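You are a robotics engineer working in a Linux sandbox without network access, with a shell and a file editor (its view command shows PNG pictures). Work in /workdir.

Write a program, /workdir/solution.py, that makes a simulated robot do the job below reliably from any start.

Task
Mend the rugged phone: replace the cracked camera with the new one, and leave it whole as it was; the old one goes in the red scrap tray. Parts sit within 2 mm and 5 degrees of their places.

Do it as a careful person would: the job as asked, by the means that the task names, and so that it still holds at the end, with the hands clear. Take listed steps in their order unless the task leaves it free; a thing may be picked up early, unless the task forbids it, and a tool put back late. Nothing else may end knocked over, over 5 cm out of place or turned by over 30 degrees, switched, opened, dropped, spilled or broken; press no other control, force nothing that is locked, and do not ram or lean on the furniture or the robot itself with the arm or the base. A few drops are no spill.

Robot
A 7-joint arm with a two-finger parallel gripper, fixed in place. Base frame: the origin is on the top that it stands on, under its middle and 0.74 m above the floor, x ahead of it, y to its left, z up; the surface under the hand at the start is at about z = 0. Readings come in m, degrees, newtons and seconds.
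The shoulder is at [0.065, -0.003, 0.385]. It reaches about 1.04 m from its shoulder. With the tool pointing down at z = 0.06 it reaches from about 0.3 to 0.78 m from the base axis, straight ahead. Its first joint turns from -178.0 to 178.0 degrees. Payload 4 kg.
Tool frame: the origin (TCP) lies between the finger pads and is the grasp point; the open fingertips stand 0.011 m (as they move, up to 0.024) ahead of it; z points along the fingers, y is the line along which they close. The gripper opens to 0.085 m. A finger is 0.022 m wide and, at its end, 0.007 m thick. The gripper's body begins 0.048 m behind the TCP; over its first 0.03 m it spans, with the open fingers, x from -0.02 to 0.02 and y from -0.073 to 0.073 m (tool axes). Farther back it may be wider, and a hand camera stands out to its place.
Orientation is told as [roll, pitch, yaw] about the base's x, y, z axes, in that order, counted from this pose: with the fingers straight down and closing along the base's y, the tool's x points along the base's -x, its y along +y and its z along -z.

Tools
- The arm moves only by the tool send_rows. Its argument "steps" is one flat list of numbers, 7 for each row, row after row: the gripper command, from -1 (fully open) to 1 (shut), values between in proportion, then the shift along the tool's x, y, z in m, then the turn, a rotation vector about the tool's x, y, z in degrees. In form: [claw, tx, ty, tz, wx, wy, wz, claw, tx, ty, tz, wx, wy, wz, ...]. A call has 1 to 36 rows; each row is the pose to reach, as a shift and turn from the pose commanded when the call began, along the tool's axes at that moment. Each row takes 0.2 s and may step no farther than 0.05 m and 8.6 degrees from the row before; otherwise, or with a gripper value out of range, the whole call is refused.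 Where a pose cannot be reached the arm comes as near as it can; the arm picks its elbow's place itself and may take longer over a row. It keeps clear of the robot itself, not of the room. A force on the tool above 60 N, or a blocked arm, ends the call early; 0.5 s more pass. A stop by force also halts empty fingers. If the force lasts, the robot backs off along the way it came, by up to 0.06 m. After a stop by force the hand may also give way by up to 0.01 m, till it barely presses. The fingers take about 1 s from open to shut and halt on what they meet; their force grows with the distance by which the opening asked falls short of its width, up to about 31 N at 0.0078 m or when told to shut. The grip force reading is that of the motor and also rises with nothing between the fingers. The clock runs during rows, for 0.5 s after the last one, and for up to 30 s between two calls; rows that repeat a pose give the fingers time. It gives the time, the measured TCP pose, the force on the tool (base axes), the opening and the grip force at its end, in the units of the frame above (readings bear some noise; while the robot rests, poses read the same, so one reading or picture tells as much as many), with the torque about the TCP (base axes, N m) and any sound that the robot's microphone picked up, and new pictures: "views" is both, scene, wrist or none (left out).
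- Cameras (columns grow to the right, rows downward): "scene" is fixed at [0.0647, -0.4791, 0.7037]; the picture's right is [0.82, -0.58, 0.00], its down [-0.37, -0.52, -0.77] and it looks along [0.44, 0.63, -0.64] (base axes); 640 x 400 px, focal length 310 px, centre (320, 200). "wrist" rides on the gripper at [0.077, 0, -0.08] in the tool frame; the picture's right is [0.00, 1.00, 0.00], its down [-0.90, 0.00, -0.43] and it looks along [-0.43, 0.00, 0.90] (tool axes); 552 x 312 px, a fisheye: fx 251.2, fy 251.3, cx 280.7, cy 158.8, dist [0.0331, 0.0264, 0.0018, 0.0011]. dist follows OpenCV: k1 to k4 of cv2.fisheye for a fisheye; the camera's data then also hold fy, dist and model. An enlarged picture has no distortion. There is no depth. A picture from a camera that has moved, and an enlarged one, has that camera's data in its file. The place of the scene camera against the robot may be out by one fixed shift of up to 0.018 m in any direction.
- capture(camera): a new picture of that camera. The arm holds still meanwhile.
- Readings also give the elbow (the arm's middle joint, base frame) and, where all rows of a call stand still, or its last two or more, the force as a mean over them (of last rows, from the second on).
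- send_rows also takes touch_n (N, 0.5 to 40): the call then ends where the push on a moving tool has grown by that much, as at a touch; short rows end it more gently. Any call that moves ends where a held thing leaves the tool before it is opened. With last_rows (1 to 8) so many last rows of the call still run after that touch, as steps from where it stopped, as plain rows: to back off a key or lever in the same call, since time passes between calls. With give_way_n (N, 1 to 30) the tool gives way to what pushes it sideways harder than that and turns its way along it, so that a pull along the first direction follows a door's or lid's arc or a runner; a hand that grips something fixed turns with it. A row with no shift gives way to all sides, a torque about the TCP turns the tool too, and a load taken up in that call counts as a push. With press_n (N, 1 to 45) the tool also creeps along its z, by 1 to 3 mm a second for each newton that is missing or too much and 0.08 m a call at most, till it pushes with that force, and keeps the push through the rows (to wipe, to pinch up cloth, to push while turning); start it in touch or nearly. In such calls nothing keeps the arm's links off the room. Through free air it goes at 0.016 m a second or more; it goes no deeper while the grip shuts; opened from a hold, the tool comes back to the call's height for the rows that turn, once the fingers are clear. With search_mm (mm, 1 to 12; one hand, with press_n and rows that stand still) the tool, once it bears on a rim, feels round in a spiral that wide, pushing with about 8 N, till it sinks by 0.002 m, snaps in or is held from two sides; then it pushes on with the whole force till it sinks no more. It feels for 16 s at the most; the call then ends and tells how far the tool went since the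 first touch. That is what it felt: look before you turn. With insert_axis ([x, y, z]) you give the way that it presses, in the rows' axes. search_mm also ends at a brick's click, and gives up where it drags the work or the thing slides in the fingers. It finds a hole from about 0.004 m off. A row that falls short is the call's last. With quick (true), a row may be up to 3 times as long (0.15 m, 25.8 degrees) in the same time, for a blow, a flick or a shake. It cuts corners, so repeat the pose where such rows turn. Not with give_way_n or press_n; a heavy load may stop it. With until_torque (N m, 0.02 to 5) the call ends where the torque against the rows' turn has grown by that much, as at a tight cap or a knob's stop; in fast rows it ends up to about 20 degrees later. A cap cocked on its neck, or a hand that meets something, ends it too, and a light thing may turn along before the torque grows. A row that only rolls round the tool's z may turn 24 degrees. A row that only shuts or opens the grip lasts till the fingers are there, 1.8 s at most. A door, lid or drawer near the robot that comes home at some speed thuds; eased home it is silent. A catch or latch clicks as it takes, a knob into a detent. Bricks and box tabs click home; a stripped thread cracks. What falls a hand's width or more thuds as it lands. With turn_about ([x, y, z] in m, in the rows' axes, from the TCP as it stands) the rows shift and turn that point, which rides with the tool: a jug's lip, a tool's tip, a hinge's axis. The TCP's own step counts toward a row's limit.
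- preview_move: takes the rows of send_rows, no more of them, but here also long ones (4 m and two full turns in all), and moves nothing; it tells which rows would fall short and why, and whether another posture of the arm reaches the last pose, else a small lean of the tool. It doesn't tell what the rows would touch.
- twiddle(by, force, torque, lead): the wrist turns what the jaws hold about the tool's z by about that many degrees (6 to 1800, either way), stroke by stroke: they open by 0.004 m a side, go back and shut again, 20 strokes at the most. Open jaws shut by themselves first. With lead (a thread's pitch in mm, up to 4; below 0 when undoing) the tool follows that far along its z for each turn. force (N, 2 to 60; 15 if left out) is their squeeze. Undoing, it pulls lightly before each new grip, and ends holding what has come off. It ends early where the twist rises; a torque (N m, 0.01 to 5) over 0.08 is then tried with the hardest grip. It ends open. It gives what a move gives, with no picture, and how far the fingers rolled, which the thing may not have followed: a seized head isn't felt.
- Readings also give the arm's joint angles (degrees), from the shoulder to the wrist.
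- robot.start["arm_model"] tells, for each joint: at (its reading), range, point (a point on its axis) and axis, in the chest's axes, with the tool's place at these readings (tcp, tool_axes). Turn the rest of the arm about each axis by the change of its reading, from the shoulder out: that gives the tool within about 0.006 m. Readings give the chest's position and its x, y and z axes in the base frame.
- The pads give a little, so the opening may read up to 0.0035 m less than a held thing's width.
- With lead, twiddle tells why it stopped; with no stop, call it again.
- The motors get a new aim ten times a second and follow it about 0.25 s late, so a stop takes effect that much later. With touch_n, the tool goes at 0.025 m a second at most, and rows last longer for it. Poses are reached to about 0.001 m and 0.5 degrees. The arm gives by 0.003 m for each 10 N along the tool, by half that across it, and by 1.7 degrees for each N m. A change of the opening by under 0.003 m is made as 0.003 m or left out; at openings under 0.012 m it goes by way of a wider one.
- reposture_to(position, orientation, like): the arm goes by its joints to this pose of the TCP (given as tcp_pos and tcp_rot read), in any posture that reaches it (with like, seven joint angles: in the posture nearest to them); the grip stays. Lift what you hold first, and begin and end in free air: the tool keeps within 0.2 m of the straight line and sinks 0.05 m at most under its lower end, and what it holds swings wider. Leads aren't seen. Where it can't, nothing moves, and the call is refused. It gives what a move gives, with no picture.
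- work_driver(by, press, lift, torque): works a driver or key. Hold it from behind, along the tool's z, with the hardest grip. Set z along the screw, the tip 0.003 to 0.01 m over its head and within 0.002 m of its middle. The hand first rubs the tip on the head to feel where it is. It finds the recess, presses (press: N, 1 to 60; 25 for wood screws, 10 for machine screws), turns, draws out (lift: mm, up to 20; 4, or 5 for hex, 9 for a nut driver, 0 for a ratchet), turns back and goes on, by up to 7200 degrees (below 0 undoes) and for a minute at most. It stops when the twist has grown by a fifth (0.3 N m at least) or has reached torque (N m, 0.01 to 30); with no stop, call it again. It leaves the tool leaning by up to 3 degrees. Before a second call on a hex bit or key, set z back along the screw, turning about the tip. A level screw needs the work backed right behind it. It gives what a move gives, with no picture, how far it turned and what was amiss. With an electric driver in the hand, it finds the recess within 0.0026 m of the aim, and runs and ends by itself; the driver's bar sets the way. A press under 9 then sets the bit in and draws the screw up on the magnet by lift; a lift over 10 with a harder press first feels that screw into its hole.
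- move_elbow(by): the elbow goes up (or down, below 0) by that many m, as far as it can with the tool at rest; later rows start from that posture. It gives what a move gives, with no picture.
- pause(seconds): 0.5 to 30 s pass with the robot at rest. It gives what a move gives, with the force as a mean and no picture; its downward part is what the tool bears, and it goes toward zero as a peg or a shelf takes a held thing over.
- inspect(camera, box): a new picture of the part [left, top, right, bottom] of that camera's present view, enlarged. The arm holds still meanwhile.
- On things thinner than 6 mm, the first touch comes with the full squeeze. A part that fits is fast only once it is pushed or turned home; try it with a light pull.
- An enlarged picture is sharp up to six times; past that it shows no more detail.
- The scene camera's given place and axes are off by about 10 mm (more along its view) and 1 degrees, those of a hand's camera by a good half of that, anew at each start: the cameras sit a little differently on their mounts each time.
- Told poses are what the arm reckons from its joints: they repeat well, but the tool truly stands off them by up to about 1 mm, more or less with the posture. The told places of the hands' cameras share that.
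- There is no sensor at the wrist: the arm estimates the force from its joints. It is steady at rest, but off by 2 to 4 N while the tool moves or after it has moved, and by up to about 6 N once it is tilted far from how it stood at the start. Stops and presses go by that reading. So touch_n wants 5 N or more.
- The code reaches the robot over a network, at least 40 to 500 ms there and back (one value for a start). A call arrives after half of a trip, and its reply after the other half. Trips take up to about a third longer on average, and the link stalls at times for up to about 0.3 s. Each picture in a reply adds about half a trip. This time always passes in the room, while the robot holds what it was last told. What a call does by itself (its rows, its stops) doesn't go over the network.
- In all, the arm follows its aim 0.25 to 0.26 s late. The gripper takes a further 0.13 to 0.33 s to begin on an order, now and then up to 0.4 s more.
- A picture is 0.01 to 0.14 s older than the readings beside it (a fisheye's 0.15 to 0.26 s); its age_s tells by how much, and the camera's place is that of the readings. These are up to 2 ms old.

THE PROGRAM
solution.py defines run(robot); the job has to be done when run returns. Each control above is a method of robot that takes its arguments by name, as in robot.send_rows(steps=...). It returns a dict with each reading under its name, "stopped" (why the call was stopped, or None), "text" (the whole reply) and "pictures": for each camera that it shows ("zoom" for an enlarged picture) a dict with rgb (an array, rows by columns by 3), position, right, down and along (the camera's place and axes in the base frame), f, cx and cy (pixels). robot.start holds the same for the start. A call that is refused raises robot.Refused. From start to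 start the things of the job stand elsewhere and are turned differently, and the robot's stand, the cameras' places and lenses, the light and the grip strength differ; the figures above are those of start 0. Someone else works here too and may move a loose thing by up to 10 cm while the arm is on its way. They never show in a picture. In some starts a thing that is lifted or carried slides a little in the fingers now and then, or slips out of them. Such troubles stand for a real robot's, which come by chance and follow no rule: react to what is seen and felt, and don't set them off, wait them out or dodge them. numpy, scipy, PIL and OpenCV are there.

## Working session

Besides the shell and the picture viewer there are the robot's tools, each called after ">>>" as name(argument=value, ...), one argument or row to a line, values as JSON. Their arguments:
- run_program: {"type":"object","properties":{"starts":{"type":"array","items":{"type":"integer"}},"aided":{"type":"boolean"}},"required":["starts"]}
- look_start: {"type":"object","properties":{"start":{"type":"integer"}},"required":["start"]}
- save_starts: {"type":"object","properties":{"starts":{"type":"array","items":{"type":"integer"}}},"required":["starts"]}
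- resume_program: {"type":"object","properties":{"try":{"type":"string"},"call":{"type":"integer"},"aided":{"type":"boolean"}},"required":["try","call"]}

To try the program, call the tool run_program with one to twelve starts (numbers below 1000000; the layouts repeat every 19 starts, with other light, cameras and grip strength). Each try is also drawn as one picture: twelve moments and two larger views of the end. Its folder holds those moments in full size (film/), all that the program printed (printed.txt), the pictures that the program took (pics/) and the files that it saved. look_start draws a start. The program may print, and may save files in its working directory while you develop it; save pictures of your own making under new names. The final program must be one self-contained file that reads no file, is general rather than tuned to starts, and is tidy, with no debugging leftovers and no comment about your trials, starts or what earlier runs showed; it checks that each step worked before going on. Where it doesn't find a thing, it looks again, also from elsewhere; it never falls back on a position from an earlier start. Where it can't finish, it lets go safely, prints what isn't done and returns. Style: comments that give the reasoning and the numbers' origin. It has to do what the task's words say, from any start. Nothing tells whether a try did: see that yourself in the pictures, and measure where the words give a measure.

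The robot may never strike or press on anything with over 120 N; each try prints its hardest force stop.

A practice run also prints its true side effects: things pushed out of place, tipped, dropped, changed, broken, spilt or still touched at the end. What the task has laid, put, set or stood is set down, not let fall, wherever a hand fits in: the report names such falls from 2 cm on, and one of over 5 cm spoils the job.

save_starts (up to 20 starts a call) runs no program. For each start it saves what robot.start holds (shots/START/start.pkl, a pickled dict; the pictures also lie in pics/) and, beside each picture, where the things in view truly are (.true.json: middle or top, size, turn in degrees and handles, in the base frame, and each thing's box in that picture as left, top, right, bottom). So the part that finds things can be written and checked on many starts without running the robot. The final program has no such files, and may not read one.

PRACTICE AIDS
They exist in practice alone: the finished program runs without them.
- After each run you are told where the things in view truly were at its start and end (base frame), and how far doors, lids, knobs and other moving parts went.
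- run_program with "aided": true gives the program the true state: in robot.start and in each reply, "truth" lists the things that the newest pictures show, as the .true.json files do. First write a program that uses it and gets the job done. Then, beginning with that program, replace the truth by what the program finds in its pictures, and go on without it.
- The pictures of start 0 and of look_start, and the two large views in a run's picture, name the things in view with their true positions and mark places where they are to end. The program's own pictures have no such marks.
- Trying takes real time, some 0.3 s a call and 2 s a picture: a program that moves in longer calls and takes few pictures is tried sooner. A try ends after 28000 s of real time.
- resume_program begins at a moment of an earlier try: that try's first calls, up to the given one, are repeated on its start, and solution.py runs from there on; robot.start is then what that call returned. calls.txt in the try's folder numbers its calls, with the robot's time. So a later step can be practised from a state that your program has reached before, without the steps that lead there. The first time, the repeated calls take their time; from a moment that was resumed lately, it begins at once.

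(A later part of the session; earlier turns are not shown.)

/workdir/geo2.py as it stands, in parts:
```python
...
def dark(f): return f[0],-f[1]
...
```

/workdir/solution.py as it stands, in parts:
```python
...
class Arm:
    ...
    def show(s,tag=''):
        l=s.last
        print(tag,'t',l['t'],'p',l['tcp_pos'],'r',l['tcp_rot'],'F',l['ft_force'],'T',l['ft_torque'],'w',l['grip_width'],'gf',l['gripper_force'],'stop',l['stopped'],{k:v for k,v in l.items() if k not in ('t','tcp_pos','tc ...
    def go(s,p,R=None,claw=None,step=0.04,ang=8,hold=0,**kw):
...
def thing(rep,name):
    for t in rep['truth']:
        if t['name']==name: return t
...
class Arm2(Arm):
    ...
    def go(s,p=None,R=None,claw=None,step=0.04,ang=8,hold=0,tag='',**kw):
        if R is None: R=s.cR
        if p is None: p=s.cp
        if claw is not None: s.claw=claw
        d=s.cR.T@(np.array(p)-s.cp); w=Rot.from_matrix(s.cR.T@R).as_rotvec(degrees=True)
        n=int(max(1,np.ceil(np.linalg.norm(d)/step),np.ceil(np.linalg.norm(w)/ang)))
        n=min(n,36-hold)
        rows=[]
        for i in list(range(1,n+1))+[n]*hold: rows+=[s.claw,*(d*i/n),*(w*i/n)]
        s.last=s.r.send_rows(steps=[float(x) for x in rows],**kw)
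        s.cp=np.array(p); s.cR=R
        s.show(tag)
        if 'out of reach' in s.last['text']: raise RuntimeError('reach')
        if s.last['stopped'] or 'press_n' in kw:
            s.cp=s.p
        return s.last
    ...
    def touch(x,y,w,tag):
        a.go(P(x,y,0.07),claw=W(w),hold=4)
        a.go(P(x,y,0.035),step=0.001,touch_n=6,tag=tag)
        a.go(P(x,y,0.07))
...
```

View /workdir/v/a.png

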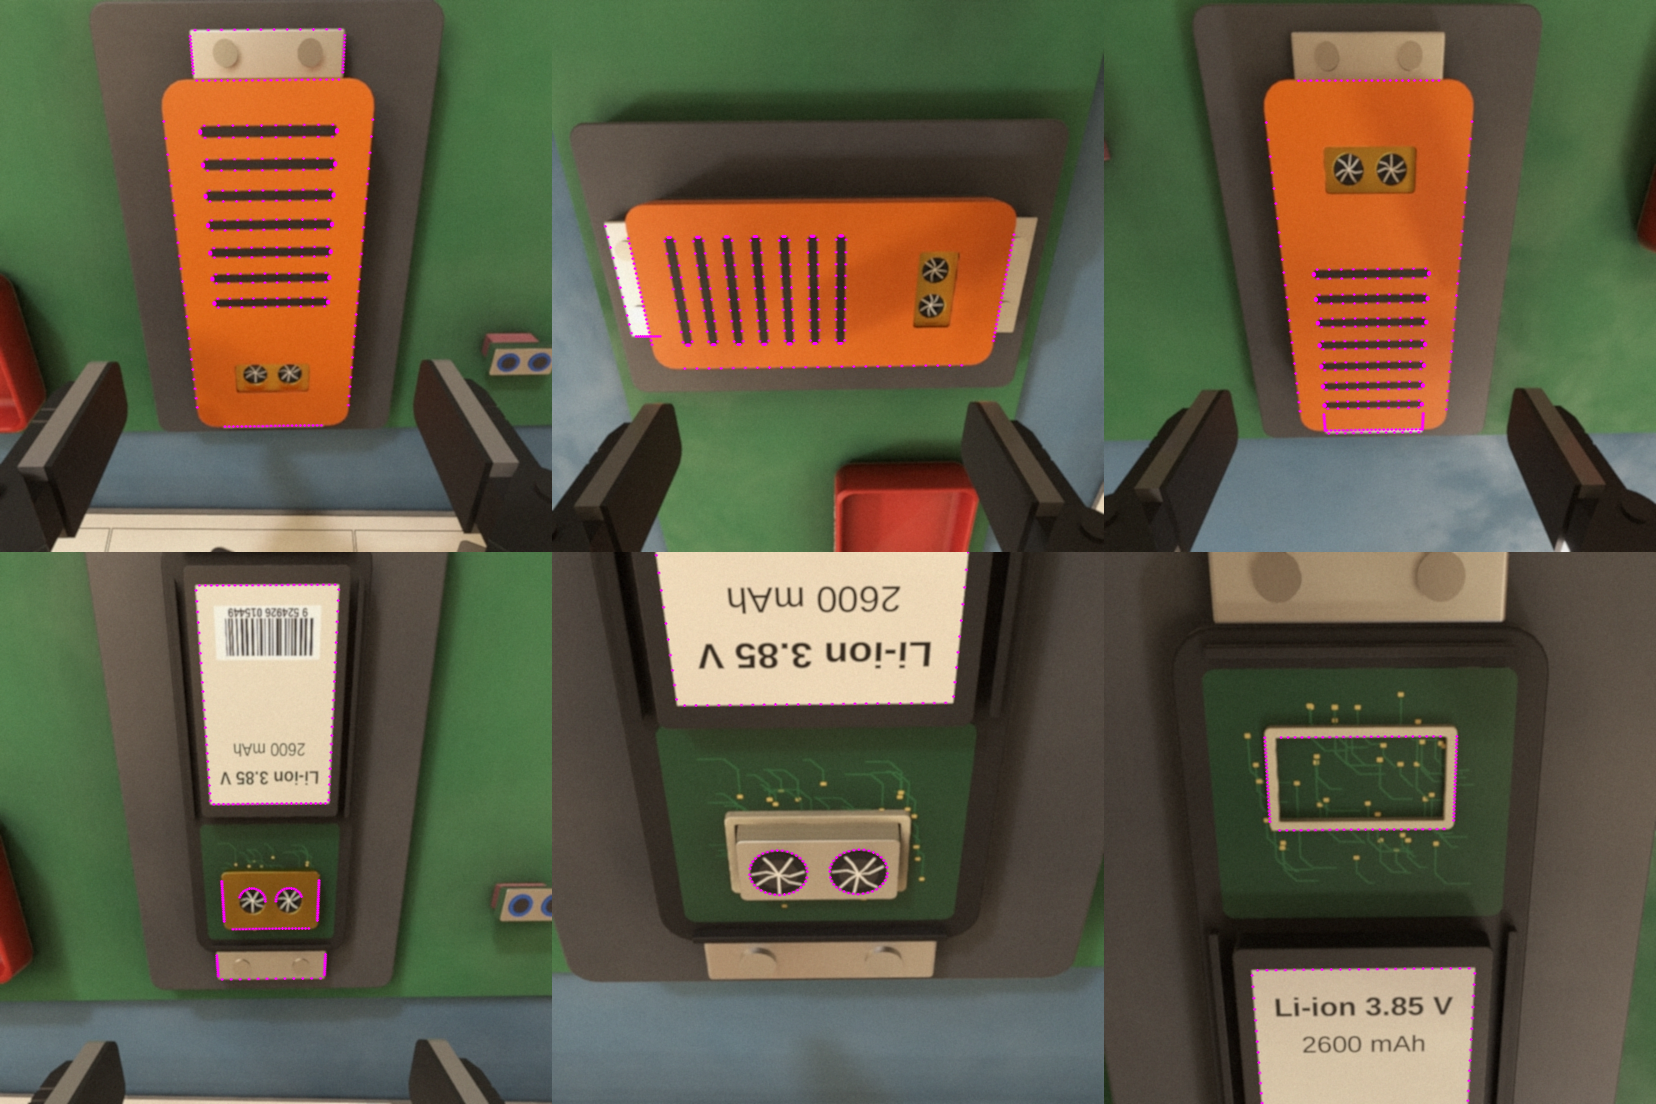

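```bash
cd /workdir; mkdir -p src; cat > src/a_head.py <<'EOF'
"""Replace the cracked camera of the rugged phone.

The leaflet builds the phone up as camera, guard, cover. So the cover and the
guard come off and are laid aside, the cracked camera goes into the scrap tray,
and the new camera, the guard and the cover are pushed home in that order.

The fits leave about 0.4 mm of play, and the hand camera sits several mm off
its told place. So that camera is first calibrated on the cover, and each part
is then measured in the fingers and against its seat by fitting its edges.

Units are mm, degrees and newtons. A pose is a 4 x 4 matrix in the base frame.
A thing's own frame has its origin in the middle of its foot, z up, and x along
the phone toward the camera's end. The "hand" is the tool frame turned over in
the same way: z up, x away from the hand camera, y the line of closing.
"""

from dataclasses import dataclass

import cv2
import numpy as np
from scipy.optimize import least_squares
from scipy.spatial.transform import Rotation


class Setback(Exception):
    """A step did not work, but may on another attempt."""


class GiveUp(Exception):
    """The job cannot go on."""


# --------------------------------------------------------------------- poses

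def pose(x=0.0, y=0.0, z=0.0, yaw=0.0, pitch=0.0, roll=0.0):
    out = np.eye(4)
    out[:3, :3] = Rotation.from_euler("ZYX", [yaw, pitch, roll], degrees=True).as_matrix()
    out[:3, 3] = x, y, z
    return out


def numbers(p):
    """x, y, z, yaw, pitch, roll: the inverse of pose()."""
    return np.r_[p[:3, 3], Rotation.from_matrix(p[:3, :3]).as_euler("ZYX", degrees=True)]


def between(a, b):
    """Pose b as seen from pose a."""
    return np.linalg.solve(a, b)


def carry(p, points):
    """Points given in the frame p, told in the frame that p is given in."""
    return np.asarray(points, float) @ p[:3, :3].T + p[:3, 3]


def raised(p, by):
    return pose(z=by) @ p


def heading(p):
    return np.degrees(np.arctan2(p[1, 0], p[0, 0]))


def lean(p):
    return np.degrees(np.arccos(np.clip(p[2, 2], -1, 1)))


def wrap(angle):
    return (angle + 180) % 360 - 180


def unit(v):
    return v / np.maximum(np.linalg.norm(v, axis=-1, keepdims=True), 1e-9)


EOF
cat > src/b_things.py <<'EOF'
# -------------------------------------------------------------------- things
# Sizes are the things' own, measured in close-ups from several sides and, for
# the heights, by touch.

BOARD_TOP = 5.0         # the green board over the bench
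PEDESTAL_TOP = 14.0     # the foam block that the new camera comes on
TRAY_FLOOR = 4.0        # over the tray's foot
PHONE_TOP = 37.0        # the shut cover, the highest thing on the board

BRIGHT, DARK = 1, -1    # how a face looks against what lies beyond its edge
UNSURE = np.nan         # a mirroring wall: its edge is of use only from behind


def edges(xy, normals, z, shade, wall):
    """Rows of x, y, z, the way off the face (2), its shade, its wall's height.

    Where a wall of the face's own colour is in view, the contrast lies at the
    wall's foot and not at its top.
    """
    return np.c_[xy, np.full(len(xy), z), normals, np.tile([shade, wall], (len(xy), 1))]


def oblong(x, length, width, z, shade, wall=0.0, corner=1.0, gap=1.5, hole=False):
    """The straight sides of a face, or of a hole in one, about (x, 0)."""
    rows = []
    for normal, out, span in (((1, 0), length, width), ((-1, 0), length, width),
                              ((0, 1), width, length), ((0, -1), width, length)):
        half = span / 2 - corner
        along = np.linspace(-half, half, max(2, round(2 * half / gap)))
        normals = np.tile(normal, (len(along), 1))
        xy = [x, 0] + normals * out / 2 + normals[:, ::-1] * along[:, None]
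        rows.append(edges(xy, -normals if hole else normals, z, shade, wall))
    return np.vstack(rows)


def lens_pair(radius, z, shade, wall=0.0, hole=False):
    """Two discs or holes, 13 mm apart as the lenses are."""
    angle = np.radians(np.arange(5, 360, 10))
    normals = np.c_[np.cos(angle), np.sin(angle)]
    return np.vstack([edges([0, y] + radius * normals, -normals if hole else normals,
                            z, shade, wall) for y in (-6.5, 6.5)])


@dataclass(frozen=True, eq=False)
class Thing:
    name: str
    size: tuple                 # along x, along y, up to the face that is matched
    edges: np.ndarray
    grain: float                # mm a pixel at which it is searched for
    period: int = 180           # the turn after which it looks the same
    channel: tuple = (1, 0, 0)  # red: bright on the parts, dark on board and bench
    seat: tuple = None          # the place of its foot in the phone
    bite: float = 0.0           # height of the fingertips over its foot when held
    push: float = 0.0           # N that take it home, with a margin


CAMERA_EDGES = np.vstack([oblong(0, 13, 26, 5.0, BRIGHT, UNSURE, corner=1.5, gap=1),
                          lens_pair(4.65, 5.8, DARK, wall=0.6)])

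# The bites keep the fingertips clear of the 1.5 mm frame round the camera and
# of the phone's body. The parts snap in at about 15, 17 and 26 N.
OLD_CAMERA = Thing("cracked camera", (13, 26, 5), CAMERA_EDGES, 0.5,
                   seat=(38, 0, 27.2), bite=2.2)
NEW_CAMERA = Thing("new camera", (13, 26, 5), CAMERA_EDGES, 0.5,
                   seat=(38, 0, 27.2), bite=2.2, push=22)
GUARD = Thing("camera guard", (20.6, 33.6, 7.2),
              np.vstack([oblong(0, 20.6, 33.6, 7.2, BRIGHT, UNSURE, corner=3, gap=1),
                         lens_pair(4.63, 7.2, BRIGHT, UNSURE, hole=True)]),
              0.5, seat=(38, 0, 27.2), bite=1.8, push=24)
COVER = Thing("cover", (122, 58, 10),
              np.vstack([oblong(0, 122, 58, 10, BRIGHT, wall=10, corner=10, gap=3)]
                        + [oblong(x, 3.15, 38.2, 10.25, DARK, wall=0.25, gap=3)
                           for x in range(-48, 7, 9)]),     # seven black ribs
              1.0, period=360, seat=(0, 0, 27.0), bite=2.5, push=36)
# The open phone is known by its battery's white label. Its frame lies on the
# bench, under the middle of the cover.
PHONE = Thing("phone", (164, 104, 33.1), oblong(-21.05, 54.05, 38, 33.1, BRIGHT, gap=1),
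              1.0, period=360)
TRAY = Thing("scrap tray", (70, 90, 20),
             oblong(0, 70, 90, 20, BRIGHT, wall=18, corner=10, gap=3),
             2.0, channel=(1, -2, 0))


EOF
cat > src/c_sight.py <<'EOF'
# --------------------------------------------------------------------- sight

class View:
    """A picture together with the pose of the camera that took it."""

    def __init__(self, picture, camera):
        self.picture = picture
        self.rgb = np.asarray(picture["rgb"], np.float32)
        self.camera = camera

    def project(self, points):
        p = self.picture
        v = (np.asarray(points, float) - self.camera[:3, 3]) @ self.camera[:3, :3]
        if p.get("model") == "fisheye":
            angle = np.arctan2(np.hypot(v[..., :1], v[..., 1:2]), v[..., 2:])
            bend = 1 + sum(k * angle ** (2 * i + 2) for i, k in enumerate(p["dist"]))
            xy = unit(v[..., :2]) * angle * bend
        else:
            xy = v[..., :2] / np.maximum(v[..., 2:], 1.0)
        # The told centre counts from the first pixel's corner, not its middle.
        return xy * [p["f"], p.get("fy", p["f"])] + [p["cx"] - 0.5, p["cy"] - 0.5]

    def shows(self, pixels):
        return np.all((pixels > 3) & (pixels < np.array(self.rgb.shape[1::-1]) - 4), axis=-1)

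    def grey(self, thing):
        mixed = np.maximum(self.rgb @ np.float32(thing.channel), 0)
        return cv2.GaussianBlur(mixed, (0, 0), 0.8)

    def colour(self, points):
        return np.median(sample(self.rgb, self.project(points)[None])[0], axis=0)


def told_camera(picture):
    out = pose(*np.multiply(picture["position"], 1000))
    axes = np.column_stack([picture["right"], picture["down"], picture["along"]])
    out[:3, :3] = Rotation.from_matrix(axes).as_matrix()
    return out


def sample(image, pixels):
    return cv2.remap(image, np.clip(pixels, -9, 9999).astype(np.float32), None, cv2.INTER_CUBIC)


def grid(frame, radius, grain):
    """Points of a frame's xy plane; rows go along x and columns along y."""
    steps = np.arange(-round(radius / grain), round(radius / grain) + 1) * grain
    return carry(frame, np.stack(np.meshgrid(steps, steps, [0], indexing="ij"), -1)[:, :, 0])


def visible_edges(thing, eye):
    """Edge points that show from eye (thing's frame), and their ways bright to dark."""
    points = thing.edges[:, :3].copy()
    normals = np.c_[thing.edges[:, 3:5], np.zeros(len(points))]
    facing = np.sum((eye - points) * normals, axis=1) > 0
    points[facing, 2] -= thing.edges[facing, 6]
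    keep = np.isfinite(points[:, 2])
    return points[keep], (normals * thing.edges[:, 5:6])[keep]


def match(view, thing, guess, radius, swing, count=3):
    """The likeliest poses within radius and swing of guess, in guess's plane.

    The picture is redrawn as from straight above, and the directions of its
    gradients, which do not depend on the light, are compared with the edges'.
    """
    grain, top = thing.grain, thing.size[2]
    eye = between(guess, view.camera)[:3, 3]
    points, normals = visible_edges(thing, eye)
    points = eye + (points - eye) * (top - eye[2]) / (points[:, 2:] - eye[2])
    half = int(np.hypot(points[:, 0], points[:, 1]).max() / grain) + 2
    pixels = view.project(grid(guess @ pose(z=top), radius + half * grain, grain / 2))
    plan = cv2.GaussianBlur(sample(view.grey(thing), pixels), (0, 0), 1.6)[::2, ::2]
    seen = cv2.erode(view.shows(pixels)[::2, ::2].astype(np.uint8), np.ones((5, 5)))
    slope = -np.dstack(np.gradient(plan)) * seen[..., None]
    slope /= np.linalg.norm(slope, axis=2, keepdims=True) + 4    # 4 grey levels: noise

    step = np.degrees(2.5 / half)   # moves the outermost edge by 2.5 pixels
    swing = min(swing, thing.period / 2)
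    yaws = np.linspace(-swing, swing, 2 * int(np.ceil(swing / step)) + 1)
    best = best_yaw = -1.0
    for yaw in yaws:
        turn = pose(yaw=yaw)
        cells = np.round(carry(turn, points)[:, :2] / grain).astype(int) + half
        stencil = np.zeros((2 * half + 1, 2 * half + 1, 2), np.float32)
        np.add.at(stencil, tuple(cells.T), carry(turn, normals)[:, :2] / len(points))
        score = cv2.matchTemplate(slope, stencil, cv2.TM_CCORR)
        best_yaw, best = np.where(score > best, yaw, best_yaw), np.maximum(score, best)

    found, middle = [], len(best) // 2
    while len(found) < count and best.max() > 0.2:
        i, j = np.unravel_index(best.argmax(), best.shape)
        found.append(guess @ pose((i - middle) * grain, (j - middle) * grain, 0, best_yaw[i, j]))
        cv2.circle(best, (int(j), int(i)), 6, -1, -1)
    return found


def trace(view, grey, points, normals, reach):
    """Seek each edge within reach pixels: where, which way, and whether it is there."""
    pixels = view.project(points)
    along = unit(view.project(points + 0.1 * np.cross([0, 0, 1], normals)) - pixels)
    across = along[:, ::-1] * [1, -1]
    across *= np.sign(np.sum((view.project(points + 0.1 * normals) - pixels) * across, 1))[:, None]
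    steps = np.arange(-np.ceil(reach), np.ceil(reach) + 0.1, 0.5)
    profile = sample(grey, pixels[:, None] + steps[:, None] * across[:, None])
    fall = profile[:, :-2] - profile[:, 2:]
    peak = 1 + np.argmax((fall * np.exp(-0.5 * (steps[1:-1] / reach) ** 2))[:, 1:-1], axis=1)
    a, b, c = (fall[np.arange(len(peak)), peak + i] for i in (-1, 0, 1))
    shift = steps[peak + 1] + np.clip((a - c) / np.minimum(a - 2 * b + c, -1e-6), -1, 1) / 4
    clear = (b > 3) & (b >= a) & (b >= c) & view.shows(pixels)
    return pixels + shift[:, None] * across, across, clear


def fit(view, thing, guess, slack):
    """Draw a thing's edges onto the picture's: its pose and the share that agree.

    slack is the doubt in the guess's height (mm) and lean (degrees). A seventh
    unknown takes up that bright faces look a fraction of a pixel too large.
    """
    grey = view.grey(thing)
    points, normals = visible_edges(thing, between(guess, view.camera)[:3, 3])
    scale = view.picture["f"] / between(view.camera, guess)[2, 3]    # pixels a mm
    doubt = np.array([10, 10, slack[0], 10, slack[1], slack[1], 0.1])
    usual = np.array([0, 0, 0, 0, 0, 0, 0.35])
    x = usual.copy()
    for grains in (2.5, 1.5, 1.0, 0.5, 0.5):
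        reach = max(3.0, grains * thing.grain * scale)
        now = guess @ pose(*x[:6])
        found, across, clear = trace(view, grey, carry(now, points), normals @ now[:3, :3].T, reach)

        def miss(x):
            drawn = view.project(carry(guess @ pose(*x[:6]), points))
            return np.sum((drawn - found) * across, axis=1) + x[6]

        slopes = np.column_stack([(miss(x + d) - miss(x)) * 100 for d in np.eye(7) / 100])
        for _ in range(4):
            error = miss(x)
            weighted = slopes.T * (clear / (1 + (5 * error / reach) ** 2))
            x -= np.linalg.solve(weighted @ slopes + np.diag(doubt ** -2.0),
                                 weighted @ error + (x - usual) / doubt ** 2)
    agree = clear & (np.abs(miss(x)) < max(1.0, 0.3 * thing.grain * scale))
    return guess @ pose(*x[:6]), agree.mean()


def has_its_colours(view, thing, where):
    """Tell apart things whose outlines are alike."""
    def colour(xy):
        return view.colour(carry(where, np.c_[xy, np.full(len(xy), thing.size[2])])) + 1

    if thing in (OLD_CAMERA, NEW_CAMERA, GUARD):
        face = colour([(x, 0) for x in range(-5, 6)])
        yellow = face[2] < 0.42 * face[0]
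        if thing is GUARD:
            return yellow
        ring = colour(lens_pair(3.9, 0, DARK)[:, :2])
        return not yellow and (ring[2] > 1.3 * ring[0]) == (thing is NEW_CAMERA)
    return True


def is_green(rgb):
    red, green, blue = np.moveaxis(rgb, -1, 0)
    return (green > 1.15 * red) & (green > 1.15 * blue) & (green > 20)


def board_in(view):
    """The area and middle of the largest green patch within the arm's reach."""
    points = grid(pose(z=BOARD_TOP), 950, 5)
    green = is_green(sample(cv2.GaussianBlur(view.rgb, (0, 0), 1), view.project(points)))
    green &= np.hypot(points[..., 0], points[..., 1]) < 950
    green = cv2.morphologyEx(green.astype(np.uint8), cv2.MORPH_OPEN, np.ones((3, 3)))
    # The phone cuts the board in two; closing by 150 mm joins the halves.
    count, labels = cv2.connectedComponents(
        cv2.morphologyEx(green, cv2.MORPH_CLOSE, np.ones((31, 31))))
    patches = [points[(labels == i) & (green > 0)] for i in range(1, count)]
    patch = max(patches, key=len, default=[])
    return (25 * len(patch), patch.mean(axis=0)) if len(patch) else (0, None)


EOF
cat > src/d_arm.py <<'EOF'
# ----------------------------------------------------------------------- arm

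FULL_OPENING = 85.0
FINGER_WIDTH, FINGER_THICKNESS = 22.0, 7.0
TO_TOOL = np.array([-1, 1, -1])     # hand axes to tool axes


def tip_length(opening):
    """From the TCP down to the fingertips, which swing on 57 mm links.

    The offsets make it 11 mm when open and 24 mm when shut, as specified.
    """
    return np.sqrt(57.15 ** 2 - (opening / 2 - 5.7) ** 2) - 32.9


class Arm:
    """Moves and pictures in mm and in the hand's frame."""

    def __init__(self, robot):
        self.robot = robot
        self.reading = robot.start
        self.opening = FULL_OPENING     # as asked for; 0 is the full squeeze
        self.sounds = ""
        self.sag = 0.0                  # told height minus true height
        self.mount = np.eye(4)          # true hand camera as seen from the told one
        self.lens = robot.start["pictures"]["wrist"]
        self.stalk = between(self.hand, told_camera(self.lens))
        model = robot.start["arm_model"]
        joints = 1000 * np.add(model["point"], robot.start["chest position"])
        self.shoulder = np.r_[joints[0, :2], joints[1, 2]]
        self.span = np.linalg.norm(np.diff(joints[1::2], axis=0), axis=1).sum()
        self.hand_length = 1000 * np.linalg.norm(np.subtract(model["tcp"], model["point"][5]))

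    @property
    def hand(self):
        x, y, z = np.multiply(self.reading["tcp_pos"], 1000)
        return pose(x, y, z - self.sag, *self.reading["tcp_rot"][::-1])

    @property
    def width(self):
        return 1000 * self.reading["grip_width"]

    def bearing(self, p):
        x, y = p[:2, 3] - self.shoulder[:2]
        return np.degrees(np.arctan2(y, x))

    def wrist_roll(self, hand):
        """The last joint's angle at this pose, with the elbow straight up."""
        return wrap(180 + heading(hand) - self.bearing(hand))

    def reaches(self, hand):
        """Whether the wrist gets there with the elbow still bent by some 15 degrees."""
        wrist = carry(hand, [0, 0, self.hand_length])
        return np.linalg.norm(wrist - self.shoulder) < self.span - 7

    def drawn_in(self, hand):
        """The pose, shifted toward the robot as far as it takes to reach it."""
        inward = pose(*2 * unit(self.shoulder[:2] - hand[:2, 3]))
        while not self.reaches(hand):
            hand = inward @ hand
        return hand

    def follow(self, path, **options):
        """Run through poses; True if the call was stopped on the way.

        Rows count from the commanded pose but are reckoned from the measured
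        one, so each call also takes out the error that the last one left.
        """
        rows = []
        for hand in path:
            step = between(self.hand, hand)
            turn = Rotation.from_matrix(step[:3, :3]).as_rotvec(degrees=True)
            rows += [1 - 2 * self.opening / FULL_OPENING,
                     *(TO_TOOL * step[:3, 3] / 1000), *(TO_TOOL * turn)]
        self.reading = self.robot.send_rows(steps=[float(v) for v in rows], **options)
        self.sounds += f" {self.reading.get('heard', '')}"
        stopped = self.reading["stopped"] or ""
        if "left the tool" in stopped:
            raise Setback("the part slipped out of the fingers")
        if "out of reach" in self.reading["text"]:
            raise Setback("a pose was out of reach")
        if stopped and "touch_n" not in options:
            raise Setback(f"the arm was {stopped}")
        return bool(stopped)

    def line(self, goal, stride):
        """Poses from here to goal, turning the way round that the wrist can."""
        start = numbers(self.hand)
        change = numbers(goal) - start
        change[3] = wrap(change[3])
        roll = self.reading["joint angles"][6]
        roll += wrap(self.wrist_roll(self.hand) - roll)
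        roll += change[3] - wrap(self.bearing(goal) - self.bearing(self.hand))
        if abs(roll) > 195:     # up to there the arm makes do by swinging its elbow
            change[3] -= np.sign(roll) * 360
        count = int(max(np.linalg.norm(change[:3]) / stride, np.linalg.norm(change[3:]) / 7.5)) + 1
        return [pose(*(start + change * (i + 1) / count)) for i in range(count)]

    def move(self, goal, stride=35):
        """Go there by stride mm a row, and rest for two rows so that pictures are true."""
        path = self.line(goal, stride) + [goal] * 2
        for i in range(0, len(path), 22):   # keeps a call's turn under 180 degrees
            self.follow(path[i:i + 22])

    def settle(self, goal, within):
        """Come down onto goal until it is met sideways to within so many mm.

        Friction leaves the arm up to 0.5 mm off and swallows small steps, but
        repeats itself, so the same way down is gone again with a better aim.
        """
        for _ in range(6):
            self.follow([raised(goal, h) for h in (4, 4, 2, 0, 0)])
            miss = numbers(between(goal, self.hand))
            if np.abs(miss[:2]).max() < within and np.abs(miss[3:]).max() < within + 0.05:
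                break

    def feel(self, depth, force=6, stride=1.0):
        """Go down until the push has grown by force; False if it never does."""
        start = self.hand
        count = min(34, int(np.ceil(depth / stride)))
        path = [raised(start, -depth * (i + 1) / count) for i in range(count)]
        return self.follow(path, touch_n=force)

    def grip(self, opening):
        if opening != self.opening:
            self.opening = min(opening, FULL_OPENING)
            self.follow([self.hand] * 2)

    def view(self, picture):
        return View(picture, raised(told_camera(picture), -self.sag) @ self.mount)

    def wide_view(self):
        return self.view(self.robot.capture(camera="wrist")["pictures"]["wrist"])

    def close_view(self, points):
        """An enlarged picture from the hand camera that takes in these points."""
        whole = View(self.lens, self.hand @ self.stalk @ self.mount)
        pixels, size = whole.project(points), np.array(whole.rgb.shape[1::-1])
        low = np.clip(pixels.min(axis=0), 0, size - 40)
        high = np.clip(pixels.max(axis=0), low + 40, size)
        reply = self.robot.inspect(camera="wrist", box=[int(v) for v in (*low, *high)])
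        return self.view(reply["pictures"]["zoom"])


EOF
cat > src/e_job.py <<'EOF'
# ----------------------------------------------------------------------- job

CARRY_HEIGHT = PHONE_TOP + 8    # of a carried part's foot, and of empty fingertips
HIGH = 300.0                    # a TCP height that clears the 265 mm leaflets
FLAT, LOOSE = (0.5, 0.2), (4.0, 5.0)    # slack of a fit: known support, or not
GOOD_FIT = 0.6
ATTEMPTS = 5


def box_round(thing, where, margin):
    """Corners that take in a thing's edges with a margin."""
    low, high = thing.edges[:, :2].min(axis=0) - margin, thing.edges[:, :2].max(axis=0) + margin
    return carry(where, [(x, y, thing.size[2]) for x in (low[0], 0, high[0])
                         for y in (low[1], 0, high[1])])


class Repair:
    def __init__(self, robot):
        self.arm = Arm(robot)
        self.where = {}         # each thing's pose when last seen
        self.held = None
        self.in_hand = None     # the held part's pose in the hand's frame

    # ---- looking

    def stand_over(self, place, height, yaw=None):
        """Put the TCP at this height so that place shows clear of the fingers."""
        yaw = heading(self.where[PHONE]) if yaw is None else yaw
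        # The camera is 77 mm behind and 80 mm over the TCP; aim 18 degrees ahead of it.
        ahead = 77 - (height + 80 - place[2]) * np.tan(np.radians(18))
        self.travel(self.arm.drawn_in(pose(place[0], place[1], height, yaw) @ pose(ahead)))

    def recognise(self, view, thing, guess, radius, swing, slack):
        fits = [fit(view, thing, p, slack) for p in match(view, thing, guess, radius, swing)]
        fits = [f for f in fits if f[1] > GOOD_FIT and has_its_colours(view, thing, f[0])]
        return max(fits, key=lambda f: f[1])[0] if fits else None

    def spot(self, thing, guess, radius=8, swing=10, slack=LOOSE):
        """Look for a thing near guess from where the hand is; None if it is not there."""
        view = self.arm.close_view(box_round(thing, guess, radius))
        found = self.recognise(view, thing, guess, radius, swing, slack)
        if found is not None:
            self.where[thing] = found
        return found

    def find(self, thing):
        """Measure a thing from close by: where it was last, else all round."""
        last = self.where[thing]
        self.stand_over(last[:3, 3], 130 if thing in (COVER, TRAY) else 80)
        found = self.spot(thing, last, 20, 180)
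        if found is None:
            raise GiveUp(f"the {thing.name} is nowhere to be seen")
        return found

    def find_phone(self):
        """Find the shut phone by the green board and then by the cover."""
        arm = self.arm
        views = [View(p, told_camera(p)) for p in arm.robot.start["pictures"].values()]
        arm.move(raised(arm.hand, max(0, HIGH - arm.hand[2, 3])))
        for bearing in (None, None, 0, 40, 80, -40, -80):
            if bearing is not None:
                arm.move(pose(*arm.shoulder[:2], HIGH, bearing) @ pose(480, yaw=-60))
                views = [arm.wide_view()]
            area, middle = max(map(board_in, views), key=lambda board: board[0])
            if area < 4000:     # a twentieth of the board
                continue
            self.stand_over(middle, HIGH, arm.bearing(pose(*middle)) - 60)
            views = [arm.wide_view()]
            area, middle = board_in(views[0])
            if area and self.spot(COVER, pose(*middle[:2], COVER.seat[2]), 90, 180) is not None:
                self.where[PHONE] = pose(*self.where[COVER][:2, 3], 0, heading(self.where[COVER]))
                return
        raise GiveUp("the phone is nowhere to be seen")

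    def calibrate(self):
        """Find how the hand camera sits: the cover must look the same from all sides."""
        arm, sightings = self.arm, []

        def solve():
            def misfit(x):
                cover = pose(x[6], x[7], COVER.seat[2] + arm.sag, x[8])
                errors = [numbers(between(cover, told @ pose(*x[:6]) @ seen)) / 0.15
                          for told, seen in sightings]
                return np.r_[np.ravel(errors), x[:3] / 6, x[3:6] / 0.6]     # the specified doubt

            x = least_squares(misfit, np.r_[np.zeros(6), numbers(self.where[PHONE])[[0, 1, 3]]]).x
            arm.mount = pose(*x[:6])
            self.where[PHONE] = pose(x[6], x[7], 0, x[8])
            self.where[COVER] = self.seat(COVER)

        # Turns show the camera's place on the hand, shifts the way it points.
        for x, y, z, yaw in ((-20, 0, 170, 0), (0, -30, 100, -80), (-10, -10, 85, -160),
                             (0, -60, 85, 0), (15, 0, 80, 0)):
            arm.move(arm.drawn_in(self.where[PHONE] @ pose(x, y, z, yaw)))
            view = arm.close_view(box_round(COVER, self.seat(COVER), 22))
            for rise in (0, -8, 8):
                cover = self.recognise(view, COVER, raised(self.seat(COVER), rise), 30, 6, LOOSE)
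                if cover is not None:
                    sightings.append((told_camera(view.picture), between(view.camera, cover)))
                    solve()
                    break
        if len(sightings) < 4:
            raise Setback("the cover did not show from enough sides")

        # A light touch on the cover ties all heights to the fingertips.
        arm.grip(20)
        arm.move(self.where[PHONE] @ pose(20, 0, PHONE_TOP + tip_length(20) + 6))
        touched = arm.feel(14)
        sag = arm.hand[2, 3] - tip_length(arm.width) - PHONE_TOP
        arm.move(raised(arm.hand, 15))
        if not touched or abs(sag) > 3:
            raise Setback("the cover was not felt where it was seen")
        arm.sag += sag
        solve()

    def seat(self, part):
        return self.where[PHONE] @ pose(*part.seat)

    # ---- handling

    def travel(self, goal):
        """Go to goal: up, across at a height that clears the board's things, and down."""
        arm = self.arm
        clear = CARRY_HEIGHT + (-self.in_hand[2, 3] if self.held else tip_length(0))
        stride = 20 if self.held else 35
        if arm.hand[2, 3] < clear - 2:
            arm.move(raised(arm.hand, clear - arm.hand[2, 3]), 10)
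        if goal[2, 3] < clear - 2:
            arm.move(raised(goal, clear - goal[2, 3]), stride)
            stride = 10
        arm.move(goal, stride)

    def pick(self, part):
        arm = self.arm
        arm.grip(FULL_OPENING)
        where = self.find(part)
        width = part.size[1]
        grasp = pose(*where[:3, 3], heading(where)) @ pose(z=part.bite + tip_length(width))
        self.travel(raised(grasp, 22))
        arm.grip(width + 10)
        where = self.spot(part, where)
        if where is None:
            raise Setback(f"the {part.name} is no longer where it was")
        grasp = pose(*where[:3, 3], heading(where)) @ pose(z=part.bite + tip_length(width))
        if arm.follow(arm.line(grasp, 3), touch_n=8):
            raise Setback("the fingers met something")
        arm.settle(grasp, 0.4)
        arm.grip(0)
        if abs(arm.width - width) > 2:
            raise Setback("bad grip")
        self.held, self.in_hand = part, between(arm.hand, where)
        arm.move(raised(arm.hand, 12), 1.5)
        self.check_hold()

    def check_hold(self):
        found = self.spot(self.held, self.arm.hand @ self.in_hand, 6, 0)
        if found is None:
            raise Setback("not in hand")
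        self.in_hand = between(self.arm.hand, found)

    def hand_for(self, place):
        return place @ np.linalg.inv(self.in_hand)

    def let_go(self):
        self.where[self.held] = self.arm.hand @ self.in_hand
        self.held = None
        self.arm.grip(self.arm.width + 8)
        self.arm.move(raised(self.arm.hand, 22), 8)

    def set_down(self, place):
        self.travel(raised(self.hand_for(place), 8))
        self.check_hold()
        self.arm.feel(16)
        self.let_go()

    def insert(self, part):
        arm = self.arm
        aside = pose(y=-65) if part is COVER else pose()
        self.travel(raised(self.hand_for(self.seat(part) @ aside), CARRY_HEIGHT - part.seat[2]))
        if self.spot(PHONE, self.where[PHONE], slack=FLAT) is None:
            raise Setback("phone moved")
        self.travel(raised(self.hand_for(self.seat(part)), 10))
        self.check_hold()
        arm.settle(raised(self.hand_for(self.seat(part)), 8), 0.3)
        arm.settle(raised(self.hand_for(self.seat(part)), 4 if part is COVER else 2.5), 0.15)
        arm.feel(10, 5)
        self.spot(part, arm.hand @ self.in_hand, 6, 0)
        arm.feel(20, min(part.push, 24) if part is not COVER else 10)
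        self.let_go()
        self.spot(part, self.seat(part))
        if part is COVER:
            arm.grip(25)
            arm.move(self.seat(part) @ pose(z=part.size[2] + tip_length(25) + 5))
            arm.feel(30, part.push)
            arm.move(raised(arm.hand, 20))
            arm.grip(FULL_OPENING)
            self.spot(part, self.seat(part))

    def mend(self):
        self.find_phone()
        self.calibrate()
        phone = self.where[PHONE]
        self.where[GUARD] = self.seat(GUARD)
        self.where[OLD_CAMERA] = self.seat(OLD_CAMERA)
        self.where[NEW_CAMERA] = phone @ pose(45, 105, PEDESTAL_TOP)
        self.where[TRAY] = phone @ pose(40, -150, BOARD_TOP)
        self.pick(COVER)
        self.set_down(phone @ pose(-170, 0, 0))
        self.pick(GUARD)
        self.set_down(phone @ pose(-45, -110, BOARD_TOP))
        self.find(TRAY)
        self.pick(OLD_CAMERA)
        self.set_down(phone @ pose(40, -150, 9))
        for part in (NEW_CAMERA, GUARD, COVER):
            self.pick(part)
            self.insert(part)
        self.arm.move(raised(self.arm.hand, 80))


def run(robot):
    Repair(robot).mend()
EOF
cat > src/z_debug.py <<'EOF'


# ---- development hooks (not part of the final program)
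import pickle as _pk, time as _time, builtins as _b, traceback as _tb
_LOG=open('log.txt','w'); _S={'n':0,'job':None}; _REC=[]; _FITS=[]
def _log(*a): _b.print(*a,file=_LOG,flush=True)
def print(*a): _b.print(*a); _log('PRINT',*a)
def _f(v,n=1): return '['+' '.join(f'{x:.{n}f}' for x in v)+']'
def _rel(p):
    j=_S['job']; return numbers(between(j.where[PHONE],p)) if j and PHONE in j.where else numbers(p)
class _Spy:
    def __init__(s,r): s._r=r; s.start=r.start; s.Refused=r.Refused
    def __getattr__(s,name):
        def call(**kw):
            rep=getattr(s._r,name)(**kw); _S['n']+=1
            if 'truth' in rep: _S['truth']=rep['truth']
            if 'tcp_pos' in rep:
                j=_S['job']; h=pose(*(np.array(rep['tcp_pos'])*1e3-[0,0,j.arm.sag]),*rep['tcp_rot'][::-1])
                _log(_S['n'],name[:4],len(kw.get('steps',[]))//7,{k:v for k,v in kw.items() if k!='steps'} or '','t',rep['t'],_f(_rel(h)),'F',rep['ft_force'],'w',round(rep['grip_width']*1e3,1),'j4,7',rep['joint angles'][3],rep['joint angles'][6],(rep['stopped'] or '')[:48],'HEARD '+rep['heard'] if rep.get('heard') else '','REACH' if 'out of reach' in rep['text'] else '')
            return rep
        return call
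_fit=fit
def fit(view,thing,guess,slack,*a,**k):
    r=_fit(view,thing,guess,slack,*a,**k); _FITS.append((_S['n'],thing.name,view.camera,guess,slack,r[0],r[1])); _S.setdefault('q',[]).append(round(float(r[1]),2)); return r
def _wrap(name):
    f=getattr(Repair,name)
    def g(self,*a,**k):
        _S['job']=self
        if name=='recognise':
            _S['q']=[]; t=_time.process_time(); r=f(self,*a,**k)
            _log(_S['n'],'   see',a[1].name,_S['q'],None if r is None else _f(_rel(r),2),'hand '+_f(numbers(between(self.arm.hand,r)),2) if r is not None and self.held is a[1] else '','abs '+_f(numbers(r),2) if r is not None and a[1] is PHONE else '',f'{_time.process_time()-t:.1f}s'); return r
        _log('==',name,*[x.name for x in a if isinstance(x,Thing)]); r=f(self,*a,**k)
        if name=='calibrate': _log('mount',_f(numbers(self.arm.mount),2),'sag',round(self.arm.sag,2),'phone',_f(numbers(self.where[PHONE]),2))
        return r
    setattr(Repair,name,g)
for _n in 'recognise find_phone calibrate pick set_down insert find free_place press_home scrap search let_go regrip'.split():
    if hasattr(Repair,_n): _wrap(_n)
_run=run
def run(robot):
    try: _run(_Spy(robot))
    except Exception: _log(_tb.format_exc()); raise
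    finally: _pk.dump(_FITS,open('fits.pkl','wb'))
EOF
cat > build.sh <<'EOF'
#!/bin/bash
cd /workdir; cat src/[a-e]_*.py > lib.py; cp lib.py solution.py
[ "$1" = final ] || cat $1 src/z_debug.py >> solution.py
python3 -c "import lib"
EOF
chmod +x build.sh; ./build.sh
```

```text
(no output)
```

>>> run_program(
  starts=[6,4,5],
  aided=true,
)

```text
start 6: the program crashed; ended at 158 s after 107 calls; force stops 0; side effects: none; picture: runs/011_start6/film.png
truly, at the start (base frame, m): clamped phone middle [0.569, 0.261, 0.019], turned -129.0 degrees; new camera middle [0.669, 0.316, 0.017], turned -129.0 degrees; rugged cover middle [0.569, 0.261, 0.032], turned -129.0 degrees; scrap top [0.507, 0.119, 0.009], turned -129.0 degrees; green job board middle [0.569, 0.261, 0.007], turned -129.0 degrees; red scrap tray middle [0.507, 0.119, 0.015], turned -129.0 degrees; new screen middle [0.272, 0.018, 0.016], turned -135.0 degrees; long battery middle [0.377, 0.019, 0.016], turned -135.0 degrees
truly, at the end (base frame, m): clamped phone middle [0.569, 0.262, 0.019], turned -128.0 degrees; new camera middle [0.606, 0.248, 0.031], turned -127.0 degrees; camera guard middle [0.464, 0.205, 0.009], turned -129.0 degrees; rugged cover middle [0.437, 0.368, 0.005], turned -128.0 degrees; cracked camera middle [0.507, 0.119, 0.012], turned -128.0 degrees; scrap top [0.507, 0.119, 0.009], turned -128.0 degrees; green job board middle [0.569, 0.261, 0.007], turned -129.0 degrees; red scrap tray middle [0.507, 0.119, 0.015], turned -128.0 degrees; leaflet middle [0.78, 0.089, 0.133], turned -133.0 degrees; long battery middle [0.377, 0.019, 0.016], turned -135.0 degrees; red silicone pad middle [0.376, -0.086, 0.017], turned -135.0 degrees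; new screen middle [0.272, 0.018, 0.016], turned -135.0 degrees; parts board middle [0.311, -0.047, 0.007], turned -135.0 degrees
Traceback (most recent call last):
  File "solution.py", line 742, in run
    try: _run(_Spy(robot))
         ~~~~^^^^^^^^^^^^^
  File "solution.py", line 702, in run
    Repair(robot).mend()
    ~~~~~~~~~~~~~~~~~~^^
  File "solution.py", line 697, in mend
    self.insert(part)
    ~~~~~~~~~~~^^^^^^
  File "solution.py", line 734, in g
    _log('==',name,*[x.name for x in a if isinstance(x,Thing)]); r=f(self,*a,**k)
                                                                   ~^^^^^^^^^^^^^
  File "solution.py", line 666, in insert
    arm.settle(raised(self.hand_for(self.seat(part)), 4 if part is COVER else 2.5), 0.15)
    ~~~~~~~~~~^^^^^^^^^^^^^^^^^^^^^^^^^^^^^^^^^^^^^^^^^^^^^^^^^^^^^^^^^^^^^^^^^^^^^^^^^^^
  File "solution.py", line 449, in settle
    self.follow([raised(goal, h) for h in (4, 4, 2, 0, 0)])
    ~~~~~~~~~~~^^^^^^^^^^^^^^^^^^^^^^^^^^^^^^^^^^^^^^^^^^^^
  File "solution.py", line 416, in follow
    raise Setback("the part slipped out of the fingers")
<run_path>.Setback: the part slipped out of the fingers

start 4: the program ran to its end; ended at 308 s after 197 calls; force stops 0; side effects: none; picture: runs/011_start4/film.png
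truly, at the start (base frame, m): clamped phone middle [0.561, -0.183, 0.019], turned -162.0 degrees; new camera middle [0.675, -0.194, 0.017], turned -162.0 degrees; camera guard middle [0.573, -0.22, 0.031], turned -162.0 degrees; rugged cover middle [0.561, -0.183, 0.032], turned -162.0 degrees; scrap top [0.431, -0.267, 0.009], turned -162.0 degrees; long battery middle [0.28, -0.253, 0.016], turned 180.0 degrees; red silicone pad middle [0.205, -0.327, 0.017], turned 180.0 degrees; red scrap tray middle [0.431, -0.267, 0.015], turned -162.0 degrees; parts board middle [0.187, -0.253, 0.007], turned 180.0 degrees; new screen middle [0.205, -0.18, 0.016], turned 180.0 degrees; open handset middle [0.115, -0.327, 0.017], turned 180.0 degrees; blue silicone pad middle [0.115, -0.18, 0.016], turned 180.0 degrees; leaflet middle [0.618, -0.473, 0.133], turned -175.0 degrees; green job board middle [0.561, -0.183, 0.007], turned -162.0 degrees; leaflet middle [-0.005, -0.514, 0.133], turned 180.0 degrees; press base middle [-0.005, -0.245, 0.025], turned 180.0 degrees
truly, at the end (base frame, m): clamped phone middle [0.562, -0.184, 0.019], turned -162.0 degrees; new camera middle [0.574, -0.22, 0.03], turned -163.0 degrees; camera guard middle [0.574, -0.22, 0.031], turned -162.0 degrees; rugged cover middle [0.562, -0.184, 0.032], turned -162.0 degrees; cracked camera middle [0.431, -0.267, 0.012], turned -162.0 degrees; scrap top [0.431, -0.267, 0.009], turned -162.0 degrees; green job board middle [0.562, -0.183, 0.007], turned -162.0 degrees; red scrap tray middle [0.431, -0.267, 0.015], turned -162.0 degrees; leaflet middle [0.618, -0.473, 0.133], turned -175.0 degrees; long battery middle [0.28, -0.253, 0.016], turned 180.0 degrees; new screen middle [0.205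, -0.18, 0.016], turned 180.0 degrees; red silicone pad middle [0.205, -0.327, 0.017], turned 180.0 degrees; parts board middle [0.187, -0.253, 0.007], turned 180.0 degrees

start 5: the program ran to its end; ended at 280 s after 182 calls; force stops 0; side effects: none; picture: runs/011_start5/film.png
truly, at the start (base frame, m): clamped phone middle [0.233, 0.546, 0.019], turned -90.0 degrees; new camera middle [0.278, 0.651, 0.017], turned -90.0 degrees; camera guard middle [0.271, 0.546, 0.031], turned -90.0 degrees; rugged cover middle [0.233, 0.546, 0.032], turned -90.0 degrees; cracked camera middle [0.271, 0.546, 0.03], turned -90.0 degrees; scrap top [0.273, 0.396, 0.009], turned -90.0 degrees; red silicone pad middle [0.377, 0.155, 0.017], turned -90.0 degrees; long battery middle [0.303, 0.23, 0.016], turned -90.0 degrees; leaflet middle [0.501, 0.563, 0.133], turned -96.0 degrees; open handset middle [0.377, 0.065, 0.017], turned -90.0 degrees; parts board middle [0.303, 0.137, 0.007], turned -90.0 degrees; red scrap tray middle [0.273, 0.396, 0.015], turned -90.0 degrees; new screen middle [0.23, 0.155, 0.016], turned -90.0 degrees; leaflet middle [0.564, -0.055, 0.133], turned -90.0 degrees
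truly, at the end (base frame, m): clamped phone middle [0.233, 0.547, 0.019], turned -90.0 degrees; new camera middle [0.271, 0.547, 0.03], turned -90.0 degrees; camera guard middle [0.271, 0.547, 0.031], turned -90.0 degrees; rugged cover middle [0.233, 0.547, 0.032], turned -90.0 degrees; cracked camera middle [0.273, 0.397, 0.012], turned -90.0 degrees; scrap top [0.273, 0.397, 0.009], turned -90.0 degrees; green job board middle [0.233, 0.547, 0.007], turned -90.0 degrees; red scrap tray middle [0.273, 0.397, 0.015], turned -90.0 degrees; leaflet middle [0.501, 0.563, 0.133], turned -96.0 degrees; long battery middle [0.303, 0.23, 0.016], turned -90.0 degrees; new screen middle [0.23, 0.155, 0.016], turned -90.0 degrees; red silicone pad middle [0.377, 0.155, 0.017], turned -90.0 degrees; parts board middle [0.303, 0.137, 0.007], turned -90.0 degrees
```

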